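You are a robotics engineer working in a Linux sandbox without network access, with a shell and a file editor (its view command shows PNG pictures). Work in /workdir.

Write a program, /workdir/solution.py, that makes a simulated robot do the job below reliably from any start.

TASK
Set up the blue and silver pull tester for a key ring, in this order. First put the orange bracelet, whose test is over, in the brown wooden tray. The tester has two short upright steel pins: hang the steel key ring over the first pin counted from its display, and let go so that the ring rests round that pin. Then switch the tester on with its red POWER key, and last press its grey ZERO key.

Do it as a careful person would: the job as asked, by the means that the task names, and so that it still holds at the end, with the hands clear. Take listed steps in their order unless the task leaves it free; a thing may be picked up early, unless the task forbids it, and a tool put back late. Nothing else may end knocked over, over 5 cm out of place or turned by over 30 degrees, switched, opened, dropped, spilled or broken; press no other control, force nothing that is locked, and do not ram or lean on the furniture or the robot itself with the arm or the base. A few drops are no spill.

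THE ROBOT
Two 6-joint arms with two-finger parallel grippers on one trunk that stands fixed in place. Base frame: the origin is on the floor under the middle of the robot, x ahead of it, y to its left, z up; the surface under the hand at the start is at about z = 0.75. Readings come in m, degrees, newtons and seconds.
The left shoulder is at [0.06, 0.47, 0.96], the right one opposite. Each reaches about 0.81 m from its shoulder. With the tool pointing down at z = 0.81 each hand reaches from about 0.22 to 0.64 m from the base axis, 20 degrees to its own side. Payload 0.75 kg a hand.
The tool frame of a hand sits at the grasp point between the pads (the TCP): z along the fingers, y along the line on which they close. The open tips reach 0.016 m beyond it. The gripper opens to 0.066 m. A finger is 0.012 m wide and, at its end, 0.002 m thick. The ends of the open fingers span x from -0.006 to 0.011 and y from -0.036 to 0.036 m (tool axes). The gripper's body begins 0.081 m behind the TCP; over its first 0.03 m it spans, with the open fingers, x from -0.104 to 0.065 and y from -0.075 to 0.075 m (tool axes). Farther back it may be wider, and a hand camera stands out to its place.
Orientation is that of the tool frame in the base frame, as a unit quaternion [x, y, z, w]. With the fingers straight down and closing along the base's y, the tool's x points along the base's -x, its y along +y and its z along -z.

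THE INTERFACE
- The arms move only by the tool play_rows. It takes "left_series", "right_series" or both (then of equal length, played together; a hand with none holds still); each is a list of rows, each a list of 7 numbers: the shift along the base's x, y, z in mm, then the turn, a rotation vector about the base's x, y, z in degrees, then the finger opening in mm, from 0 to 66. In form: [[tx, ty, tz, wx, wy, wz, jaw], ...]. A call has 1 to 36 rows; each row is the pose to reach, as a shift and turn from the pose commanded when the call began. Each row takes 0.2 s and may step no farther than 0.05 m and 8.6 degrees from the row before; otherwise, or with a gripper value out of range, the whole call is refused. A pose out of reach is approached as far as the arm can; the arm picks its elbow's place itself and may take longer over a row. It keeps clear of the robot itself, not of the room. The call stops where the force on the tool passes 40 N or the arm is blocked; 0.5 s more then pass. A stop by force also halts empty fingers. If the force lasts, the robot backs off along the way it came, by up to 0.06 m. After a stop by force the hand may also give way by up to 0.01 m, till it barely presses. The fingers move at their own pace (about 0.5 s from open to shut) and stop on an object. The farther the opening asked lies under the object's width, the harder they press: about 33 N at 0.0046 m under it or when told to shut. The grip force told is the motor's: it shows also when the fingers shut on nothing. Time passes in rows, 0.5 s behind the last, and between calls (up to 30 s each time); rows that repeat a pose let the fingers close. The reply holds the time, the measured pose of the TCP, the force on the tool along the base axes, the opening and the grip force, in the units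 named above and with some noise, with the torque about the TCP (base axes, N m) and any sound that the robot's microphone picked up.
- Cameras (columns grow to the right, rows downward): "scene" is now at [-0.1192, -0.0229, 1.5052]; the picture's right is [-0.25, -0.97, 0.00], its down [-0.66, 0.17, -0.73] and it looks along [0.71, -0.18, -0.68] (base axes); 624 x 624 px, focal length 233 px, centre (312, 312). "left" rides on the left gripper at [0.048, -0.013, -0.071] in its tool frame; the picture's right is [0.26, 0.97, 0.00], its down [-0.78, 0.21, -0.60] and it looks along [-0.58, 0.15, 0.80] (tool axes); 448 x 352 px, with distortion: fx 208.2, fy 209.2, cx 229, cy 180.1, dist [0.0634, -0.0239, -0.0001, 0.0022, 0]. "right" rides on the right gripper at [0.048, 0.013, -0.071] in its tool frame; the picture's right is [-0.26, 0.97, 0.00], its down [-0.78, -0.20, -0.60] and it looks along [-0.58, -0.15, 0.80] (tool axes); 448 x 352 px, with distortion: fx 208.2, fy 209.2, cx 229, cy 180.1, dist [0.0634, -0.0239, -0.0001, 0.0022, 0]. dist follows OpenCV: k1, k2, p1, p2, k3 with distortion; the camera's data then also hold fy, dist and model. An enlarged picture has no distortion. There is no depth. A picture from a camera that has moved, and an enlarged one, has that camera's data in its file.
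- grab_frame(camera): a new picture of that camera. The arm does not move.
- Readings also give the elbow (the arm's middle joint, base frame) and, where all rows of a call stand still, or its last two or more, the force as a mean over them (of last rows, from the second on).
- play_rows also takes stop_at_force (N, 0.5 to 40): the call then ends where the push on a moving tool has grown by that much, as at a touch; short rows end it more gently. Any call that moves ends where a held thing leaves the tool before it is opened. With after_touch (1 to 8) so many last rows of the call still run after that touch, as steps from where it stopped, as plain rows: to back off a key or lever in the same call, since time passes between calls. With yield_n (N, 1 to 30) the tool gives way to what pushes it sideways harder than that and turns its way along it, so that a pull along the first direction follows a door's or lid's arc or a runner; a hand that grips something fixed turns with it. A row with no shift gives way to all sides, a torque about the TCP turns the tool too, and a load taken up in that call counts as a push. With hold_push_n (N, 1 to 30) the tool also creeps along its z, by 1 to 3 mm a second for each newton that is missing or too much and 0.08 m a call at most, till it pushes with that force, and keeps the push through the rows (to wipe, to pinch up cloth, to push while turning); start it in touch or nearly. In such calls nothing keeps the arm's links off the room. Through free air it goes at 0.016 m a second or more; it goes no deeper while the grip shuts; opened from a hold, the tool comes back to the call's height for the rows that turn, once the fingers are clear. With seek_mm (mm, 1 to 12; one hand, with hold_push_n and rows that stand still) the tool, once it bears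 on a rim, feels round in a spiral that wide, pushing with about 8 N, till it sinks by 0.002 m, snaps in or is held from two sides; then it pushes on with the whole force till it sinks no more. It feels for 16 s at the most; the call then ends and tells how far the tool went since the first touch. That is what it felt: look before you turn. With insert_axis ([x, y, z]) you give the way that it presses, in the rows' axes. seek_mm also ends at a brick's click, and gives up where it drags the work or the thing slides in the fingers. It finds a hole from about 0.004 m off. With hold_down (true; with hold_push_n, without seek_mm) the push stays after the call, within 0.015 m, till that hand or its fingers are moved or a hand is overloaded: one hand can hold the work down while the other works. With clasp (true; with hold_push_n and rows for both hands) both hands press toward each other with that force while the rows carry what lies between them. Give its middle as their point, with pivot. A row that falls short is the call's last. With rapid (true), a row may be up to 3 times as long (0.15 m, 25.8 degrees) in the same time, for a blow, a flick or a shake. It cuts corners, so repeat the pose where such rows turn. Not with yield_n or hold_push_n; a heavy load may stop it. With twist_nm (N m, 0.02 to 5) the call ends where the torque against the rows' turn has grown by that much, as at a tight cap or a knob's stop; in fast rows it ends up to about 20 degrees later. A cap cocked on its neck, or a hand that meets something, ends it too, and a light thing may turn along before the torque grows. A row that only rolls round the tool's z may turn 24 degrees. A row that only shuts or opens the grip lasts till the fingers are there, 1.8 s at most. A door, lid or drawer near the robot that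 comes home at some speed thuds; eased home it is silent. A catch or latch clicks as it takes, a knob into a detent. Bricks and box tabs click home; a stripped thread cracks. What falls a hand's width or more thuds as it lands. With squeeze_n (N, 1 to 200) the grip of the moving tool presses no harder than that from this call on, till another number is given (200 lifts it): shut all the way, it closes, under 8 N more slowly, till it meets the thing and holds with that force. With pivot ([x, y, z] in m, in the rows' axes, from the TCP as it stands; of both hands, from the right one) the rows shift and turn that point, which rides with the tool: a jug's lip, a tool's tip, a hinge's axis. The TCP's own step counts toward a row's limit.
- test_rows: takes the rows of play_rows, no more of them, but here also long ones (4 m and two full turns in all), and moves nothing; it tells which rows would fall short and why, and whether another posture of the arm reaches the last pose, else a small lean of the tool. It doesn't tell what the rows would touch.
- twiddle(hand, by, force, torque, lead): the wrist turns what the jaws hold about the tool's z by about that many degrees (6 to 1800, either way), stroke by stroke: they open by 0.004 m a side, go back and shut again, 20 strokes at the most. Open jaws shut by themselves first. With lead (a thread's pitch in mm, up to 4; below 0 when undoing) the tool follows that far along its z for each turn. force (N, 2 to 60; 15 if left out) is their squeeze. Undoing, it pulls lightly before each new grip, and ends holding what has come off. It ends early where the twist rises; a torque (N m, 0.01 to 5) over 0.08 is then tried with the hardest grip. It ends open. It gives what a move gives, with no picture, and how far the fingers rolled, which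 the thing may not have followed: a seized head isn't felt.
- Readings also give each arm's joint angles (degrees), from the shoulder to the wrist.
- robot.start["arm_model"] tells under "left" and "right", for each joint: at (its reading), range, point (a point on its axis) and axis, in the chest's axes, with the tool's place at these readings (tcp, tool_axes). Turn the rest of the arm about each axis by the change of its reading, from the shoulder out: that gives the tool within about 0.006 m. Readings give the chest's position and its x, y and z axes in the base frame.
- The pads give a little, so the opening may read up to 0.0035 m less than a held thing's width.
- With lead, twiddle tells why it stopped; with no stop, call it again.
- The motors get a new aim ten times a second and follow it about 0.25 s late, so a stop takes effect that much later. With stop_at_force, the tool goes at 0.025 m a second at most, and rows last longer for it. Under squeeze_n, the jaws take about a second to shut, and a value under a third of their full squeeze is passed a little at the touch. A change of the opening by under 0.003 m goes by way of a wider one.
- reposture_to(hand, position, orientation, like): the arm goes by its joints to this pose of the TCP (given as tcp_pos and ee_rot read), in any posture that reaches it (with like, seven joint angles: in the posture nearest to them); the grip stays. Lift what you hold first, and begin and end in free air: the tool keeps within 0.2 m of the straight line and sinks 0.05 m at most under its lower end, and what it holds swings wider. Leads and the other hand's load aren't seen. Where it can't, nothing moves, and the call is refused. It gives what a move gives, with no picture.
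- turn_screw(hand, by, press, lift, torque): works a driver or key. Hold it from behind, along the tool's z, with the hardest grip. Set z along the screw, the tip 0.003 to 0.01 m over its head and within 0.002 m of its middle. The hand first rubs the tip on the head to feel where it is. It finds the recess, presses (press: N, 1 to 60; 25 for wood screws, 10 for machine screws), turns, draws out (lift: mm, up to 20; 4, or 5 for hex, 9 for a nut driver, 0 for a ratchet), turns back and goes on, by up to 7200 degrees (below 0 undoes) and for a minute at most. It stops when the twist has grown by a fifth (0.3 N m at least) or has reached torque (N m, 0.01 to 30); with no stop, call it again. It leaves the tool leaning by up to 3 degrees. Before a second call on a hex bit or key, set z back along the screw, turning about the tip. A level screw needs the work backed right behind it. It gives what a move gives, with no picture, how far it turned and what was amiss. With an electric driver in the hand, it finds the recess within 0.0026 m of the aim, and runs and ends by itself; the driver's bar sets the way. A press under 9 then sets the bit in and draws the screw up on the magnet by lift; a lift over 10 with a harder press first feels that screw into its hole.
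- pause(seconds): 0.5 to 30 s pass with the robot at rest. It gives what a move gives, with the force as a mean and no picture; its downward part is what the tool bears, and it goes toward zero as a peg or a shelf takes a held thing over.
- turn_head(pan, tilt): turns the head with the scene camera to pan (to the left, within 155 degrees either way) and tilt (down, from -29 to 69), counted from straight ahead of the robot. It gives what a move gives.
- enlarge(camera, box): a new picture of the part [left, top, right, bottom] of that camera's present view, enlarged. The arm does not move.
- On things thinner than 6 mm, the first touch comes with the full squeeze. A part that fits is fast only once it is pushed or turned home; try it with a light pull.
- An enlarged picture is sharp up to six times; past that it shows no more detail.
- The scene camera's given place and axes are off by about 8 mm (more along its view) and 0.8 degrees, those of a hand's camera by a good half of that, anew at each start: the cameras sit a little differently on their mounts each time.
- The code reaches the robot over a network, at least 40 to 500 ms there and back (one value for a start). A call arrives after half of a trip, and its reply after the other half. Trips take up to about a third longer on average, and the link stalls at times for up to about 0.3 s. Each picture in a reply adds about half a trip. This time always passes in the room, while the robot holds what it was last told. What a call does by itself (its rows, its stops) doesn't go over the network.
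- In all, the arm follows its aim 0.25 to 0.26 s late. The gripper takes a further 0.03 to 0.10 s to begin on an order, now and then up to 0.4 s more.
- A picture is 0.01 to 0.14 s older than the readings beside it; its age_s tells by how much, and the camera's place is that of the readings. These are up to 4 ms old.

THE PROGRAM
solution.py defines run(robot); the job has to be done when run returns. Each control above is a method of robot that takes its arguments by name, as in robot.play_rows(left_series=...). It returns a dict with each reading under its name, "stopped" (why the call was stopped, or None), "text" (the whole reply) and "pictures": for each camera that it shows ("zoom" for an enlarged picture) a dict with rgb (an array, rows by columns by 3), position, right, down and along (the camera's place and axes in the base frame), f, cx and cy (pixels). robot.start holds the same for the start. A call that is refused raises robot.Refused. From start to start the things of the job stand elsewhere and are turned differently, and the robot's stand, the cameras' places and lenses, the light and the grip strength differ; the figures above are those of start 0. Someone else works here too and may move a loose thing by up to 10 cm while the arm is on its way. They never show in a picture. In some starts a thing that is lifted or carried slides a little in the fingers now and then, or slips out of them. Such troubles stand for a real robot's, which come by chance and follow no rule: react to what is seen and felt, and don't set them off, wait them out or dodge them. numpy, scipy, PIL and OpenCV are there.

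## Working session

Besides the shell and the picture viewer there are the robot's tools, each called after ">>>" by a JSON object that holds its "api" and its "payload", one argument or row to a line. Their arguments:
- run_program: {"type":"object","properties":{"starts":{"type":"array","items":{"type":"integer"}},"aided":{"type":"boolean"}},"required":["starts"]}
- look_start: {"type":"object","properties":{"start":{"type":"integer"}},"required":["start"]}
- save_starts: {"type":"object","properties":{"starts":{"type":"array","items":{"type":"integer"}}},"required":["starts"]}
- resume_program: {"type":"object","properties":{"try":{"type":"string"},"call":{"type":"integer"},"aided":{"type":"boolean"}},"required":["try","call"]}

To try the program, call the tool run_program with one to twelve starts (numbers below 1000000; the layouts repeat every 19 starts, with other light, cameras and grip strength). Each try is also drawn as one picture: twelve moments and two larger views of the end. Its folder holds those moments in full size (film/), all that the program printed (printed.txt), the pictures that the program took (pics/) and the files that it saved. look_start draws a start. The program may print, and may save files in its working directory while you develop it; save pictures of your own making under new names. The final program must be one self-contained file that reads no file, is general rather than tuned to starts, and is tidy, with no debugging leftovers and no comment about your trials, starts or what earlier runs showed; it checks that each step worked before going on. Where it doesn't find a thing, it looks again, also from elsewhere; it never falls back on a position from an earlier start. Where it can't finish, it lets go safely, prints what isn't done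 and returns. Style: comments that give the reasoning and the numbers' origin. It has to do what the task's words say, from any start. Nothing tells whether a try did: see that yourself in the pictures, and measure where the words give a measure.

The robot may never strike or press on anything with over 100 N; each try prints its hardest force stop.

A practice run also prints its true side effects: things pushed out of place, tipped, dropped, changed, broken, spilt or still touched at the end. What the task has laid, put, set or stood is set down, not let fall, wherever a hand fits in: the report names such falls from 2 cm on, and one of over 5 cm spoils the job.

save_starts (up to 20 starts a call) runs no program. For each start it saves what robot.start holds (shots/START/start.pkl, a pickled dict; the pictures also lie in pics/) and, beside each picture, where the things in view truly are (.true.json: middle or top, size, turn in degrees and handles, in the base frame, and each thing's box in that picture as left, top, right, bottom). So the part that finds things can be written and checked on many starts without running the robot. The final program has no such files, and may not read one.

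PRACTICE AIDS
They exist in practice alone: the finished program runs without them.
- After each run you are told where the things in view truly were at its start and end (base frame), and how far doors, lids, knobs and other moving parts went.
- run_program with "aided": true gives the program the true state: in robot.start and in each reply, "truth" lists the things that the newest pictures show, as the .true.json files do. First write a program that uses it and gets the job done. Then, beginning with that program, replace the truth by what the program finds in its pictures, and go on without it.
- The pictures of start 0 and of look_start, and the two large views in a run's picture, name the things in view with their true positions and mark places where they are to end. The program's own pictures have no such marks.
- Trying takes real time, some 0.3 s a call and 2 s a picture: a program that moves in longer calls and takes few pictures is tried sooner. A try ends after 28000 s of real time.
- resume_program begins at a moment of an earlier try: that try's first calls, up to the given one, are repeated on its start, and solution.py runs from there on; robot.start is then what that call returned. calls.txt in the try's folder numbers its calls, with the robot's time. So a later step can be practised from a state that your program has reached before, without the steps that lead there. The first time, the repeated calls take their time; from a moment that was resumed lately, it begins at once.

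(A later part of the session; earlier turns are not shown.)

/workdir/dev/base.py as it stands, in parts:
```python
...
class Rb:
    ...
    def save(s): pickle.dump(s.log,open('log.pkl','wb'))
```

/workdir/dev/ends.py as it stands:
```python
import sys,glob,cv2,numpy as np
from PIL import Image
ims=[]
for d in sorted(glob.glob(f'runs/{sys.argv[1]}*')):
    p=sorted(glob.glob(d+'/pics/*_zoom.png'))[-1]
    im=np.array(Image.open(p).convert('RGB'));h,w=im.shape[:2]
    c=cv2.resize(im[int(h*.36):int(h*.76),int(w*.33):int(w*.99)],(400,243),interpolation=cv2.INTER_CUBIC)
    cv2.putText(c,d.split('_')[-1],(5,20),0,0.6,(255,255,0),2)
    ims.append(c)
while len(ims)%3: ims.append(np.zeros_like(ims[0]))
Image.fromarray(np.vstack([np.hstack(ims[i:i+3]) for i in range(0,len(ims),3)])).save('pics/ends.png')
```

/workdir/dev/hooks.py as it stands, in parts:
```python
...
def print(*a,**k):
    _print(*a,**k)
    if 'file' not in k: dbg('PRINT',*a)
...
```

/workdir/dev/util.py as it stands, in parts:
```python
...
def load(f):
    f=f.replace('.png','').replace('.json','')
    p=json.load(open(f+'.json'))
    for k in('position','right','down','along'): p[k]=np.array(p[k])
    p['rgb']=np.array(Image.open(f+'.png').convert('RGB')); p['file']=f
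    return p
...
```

```bash
cd /workdir && python3 dev/ends.py 028 && cat > dev/trays.py <<'E'
# the picture in which the program checked the tray, for each try
import sys,glob,json,cv2,numpy as np
from PIL import Image
ims=[]
P={0:(.475,-.02),8:(.475,.13),9:(.525,.03)}
for k in (6,11,12,15):P[k]=(.475,.03)
for k in (4,7,10,16):P[k]=(.475,.08)
for k in (1,2,3,5,13,14,17,18):P[k]=(.525,.08)
for d in sorted(glob.glob('runs/027*')+glob.glob('runs/028*')):
    s=int(d.split('start')[-1]); t=np.array([*P[s%19],.754])+[.19,-.36,0]
    best=None
    for p in sorted(glob.glob(d+'/pics/*_zoom.png')):
        c=json.load(open(p[:-4]+'.json'))
        if c['position'][2]<1.3: continue
        v=t-c['position']; z=v@c['along']; u=np.array([v@c['right'],v@c['down']])/z*c['f']+[c['cx'],c['cy']]
        w,h=Image.open(p).size; r=.135*c['f']/z
        if r>w*.33 and r<w*.5 and abs(u-w/2).max()<w*.1: best=(p,u,r)
    p,u,r=best
    im=np.array(Image.open(p).convert('RGB'))
    c=cv2.resize(cv2.getRectSubPix(im,(int(2*r),int(1.5*r)),tuple(u)),(240,180),interpolation=cv2.INTER_AREA)
    cv2.putText(c,str(s),(5,16),0,0.5,(255,255,255),2); ims.append(c)
while len(ims)%5: ims.append(np.zeros_like(ims[0]))
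Image.fromarray(np.vstack([np.hstack(ims[i:i+5]) for i in range(0,len(ims),5)])).save('pics/trays.png')
E
python3 dev/trays.py; cmp solution.py runs/028_start57/solution.py && cmp solution.py runs/027_start39/solution.py && echo same; grep -nE "open\(|truth|pickle|imwrite|\.save|import os|trial|start [0-9]" solution.py; python3 -m pyflakes solution.py 2>&1 | head; awk 'length>120' solution.py | wc -l
```

```text
same
python3.13: No module named pyflakes
0
Traceback (most recent call last):
  File "/workdir/dev/trays.py", line 18, in <module>
    p,u,r=best
    ^^^^^
TypeError: cannot unpack non-iterable NoneType object
```

View /workdir/pics/ends.png

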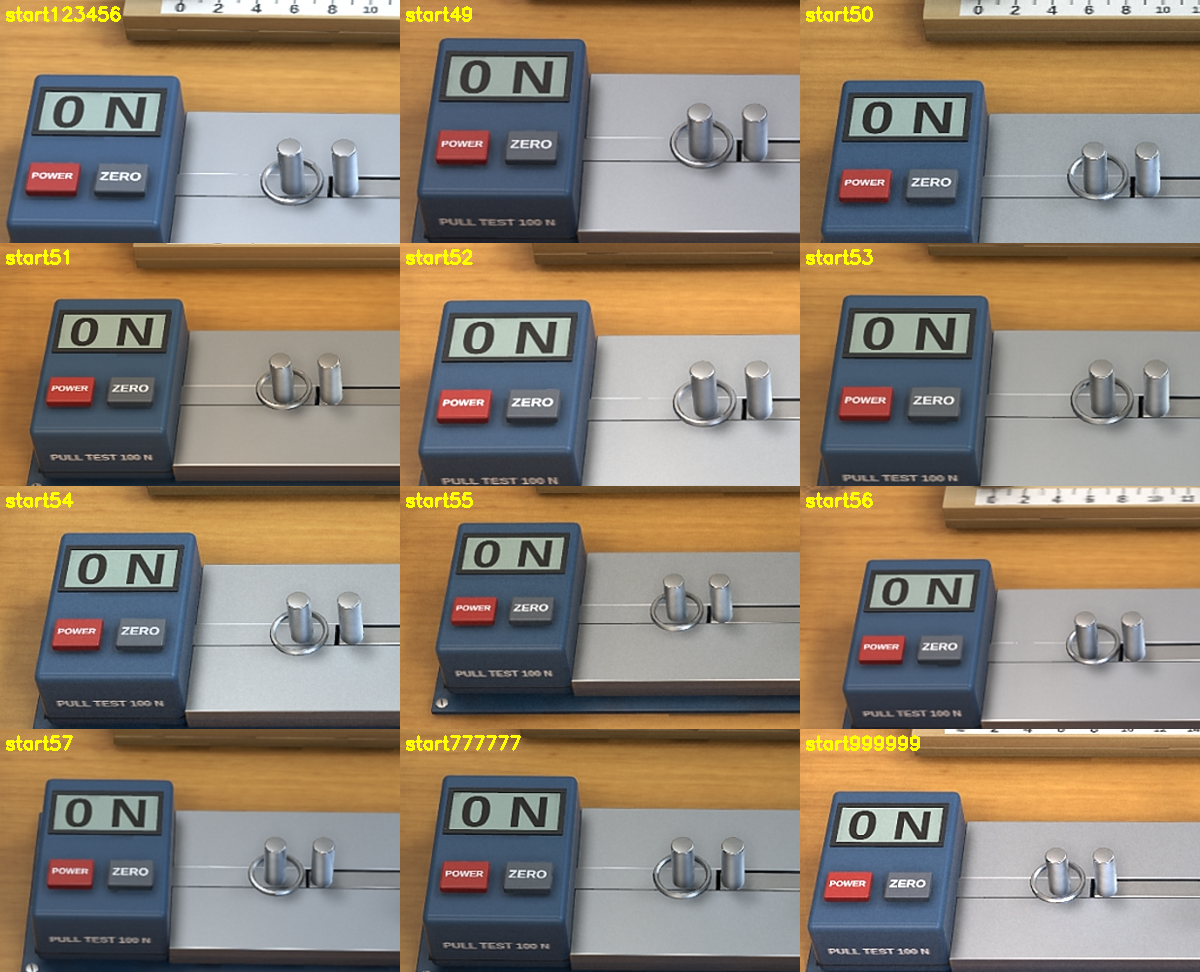

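View /workdir/pics/trays.png

```text
The path /workdir/pics/trays.png does not exist. Please provide a valid path.
```

```bash
cd /workdir && python3 - <<'E'
import glob,json,numpy as np
from PIL import Image
t=np.array([.715,-.28,.754])
for p in sorted(glob.glob('runs/027_start39/pics/*_zoom.png')):
    c=json.load(open(p[:-4]+'.json'))
    v=t-c['position']; z=v@c['along']; u=np.array([v@c['right'],v@c['down']])/z*c['f']+[c['cx'],c['cy']]
    print(p[-12:],Image.open(p).size,round(c['position'][2],2),u.round(),round(.135*c['f']/z))
E
sed -i 's/if r>w\*.33 and r<w\*.5 and abs(u-w\/2).max()<w\*.1/if r>w*.25 and abs(u-[w\/2,h\/2]).max()<w*.15/' dev/trays.py && python3 dev/trays.py
```

```text
006_zoom.png (624, 624) 1.49 [457. 206.] 69
007_zoom.png (624, 624) 1.49 [831. 155.] 198
008_zoom.png (624, 624) 1.49 [457. 206.] 69
009_zoom.png (624, 624) 1.49 [299. 321.] 249
010_zoom.png (624, 624) 1.49 [457. 206.] 69
011_zoom.png (624, 624) 1.49 [299. 321.] 249
012_zoom.png (624, 624) 1.49 [457. 206.] 69
014_zoom.png (624, 624) 1.49 [ 411. -479.] 249
017_zoom.png (448, 352) 0.97 [-161.  402.] 151
019_zoom.png (448, 352) 0.98 [-240.   16.] 175
030_zoom.png (448, 352) 0.9 [505. 614.] -168
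055_zoom.png (624, 624) 1.49 [298. 313.] 211
080_zoom.png (624, 624) 1.49 [457. 206.] 69
081_zoom.png (624, 624) 1.49 [299. 321.] 249
084_zoom.png (624, 624) 1.49 [1000.   54.] 249
085_zoom.png (624, 624) 1.49 [1000.   54.] 249
086_zoom.png (624, 624) 1.49 [457. 206.] 69
087_zoom.png (624, 624) 1.49 [1112. -444.] 249
090_zoom.png (448, 352) 0.97 [190. 637.] 104
092_zoom.png (448, 352) 0.93 [107. 272.] 59
101_zoom.png (448, 352) 0.88 [445. 331.] 68
111_zoom.png (448, 352) 0.82 [460. 333.] 72
117_zoom.png (448, 352) 0.86 [260. 556.] 144
120_zoom.png (448, 352) 0.88 [223. 281.] 60
146_zoom.png (624, 624) 1.49 [1000.   54.] 249
149_zoom.png (624, 624) 1.49 [1190.  161.] 246
151_zoom.png (448, 352) 0.92 [ 33. 251.] 66
166_zoom.png (624, 624) 1.49 [1190.  161.] 246
169_zoom.png (624, 624) 1.49 [1190.  161.] 246
171_zoom.png (448, 352) 0.92 [ 55. 253.] 66
187_zoom.png (624, 624) 1.49 [1190.  161.] 246
```

View /workdir/pics/trays.png

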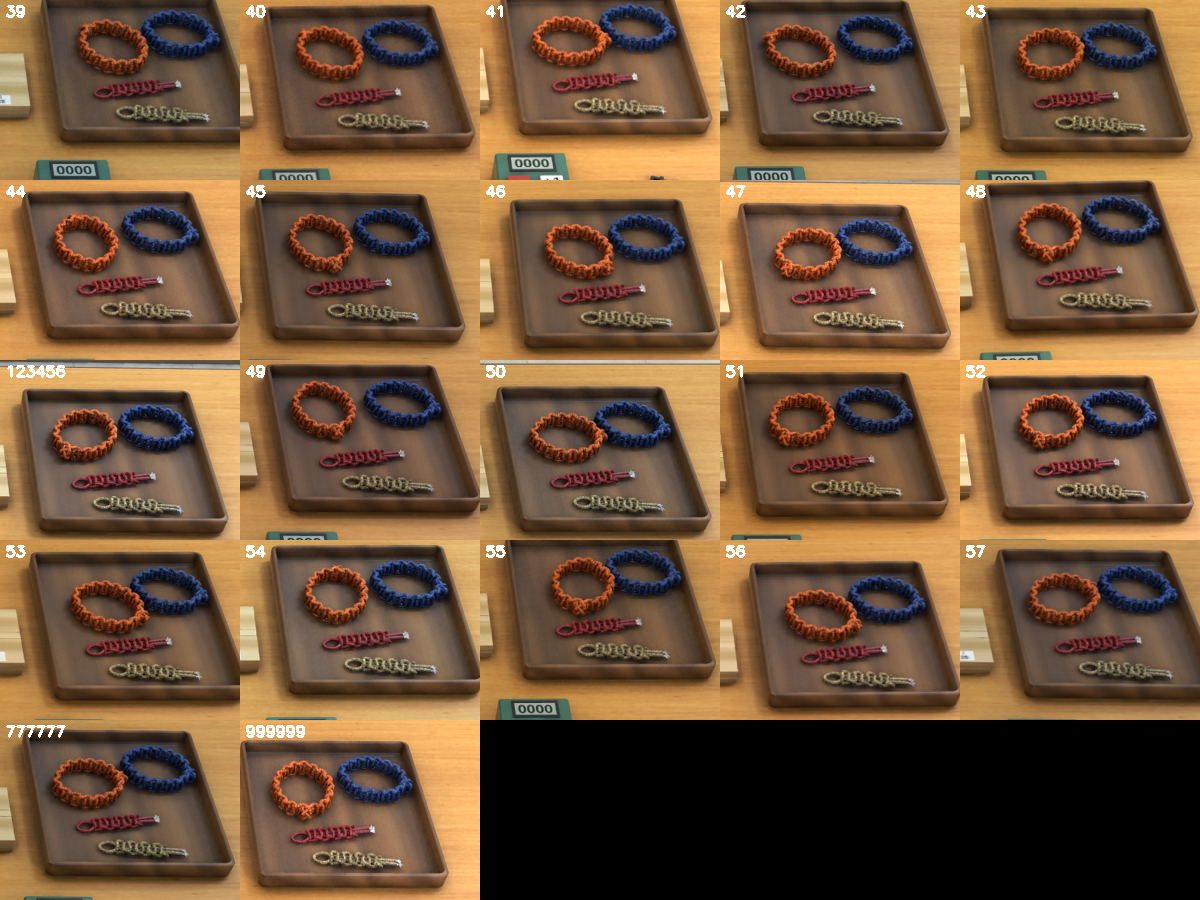

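```bash
cd /workdir && grep -c Trouble runs/027*/printed.txt runs/028*/printed.txt | grep -v ':0'; grep -L "All four steps are done" runs/027*/printed.txt runs/028*/printed.txt; ls -d runs/027* runs/028* | wc -l
```

```text
runs/027_start44/printed.txt:2
22
```

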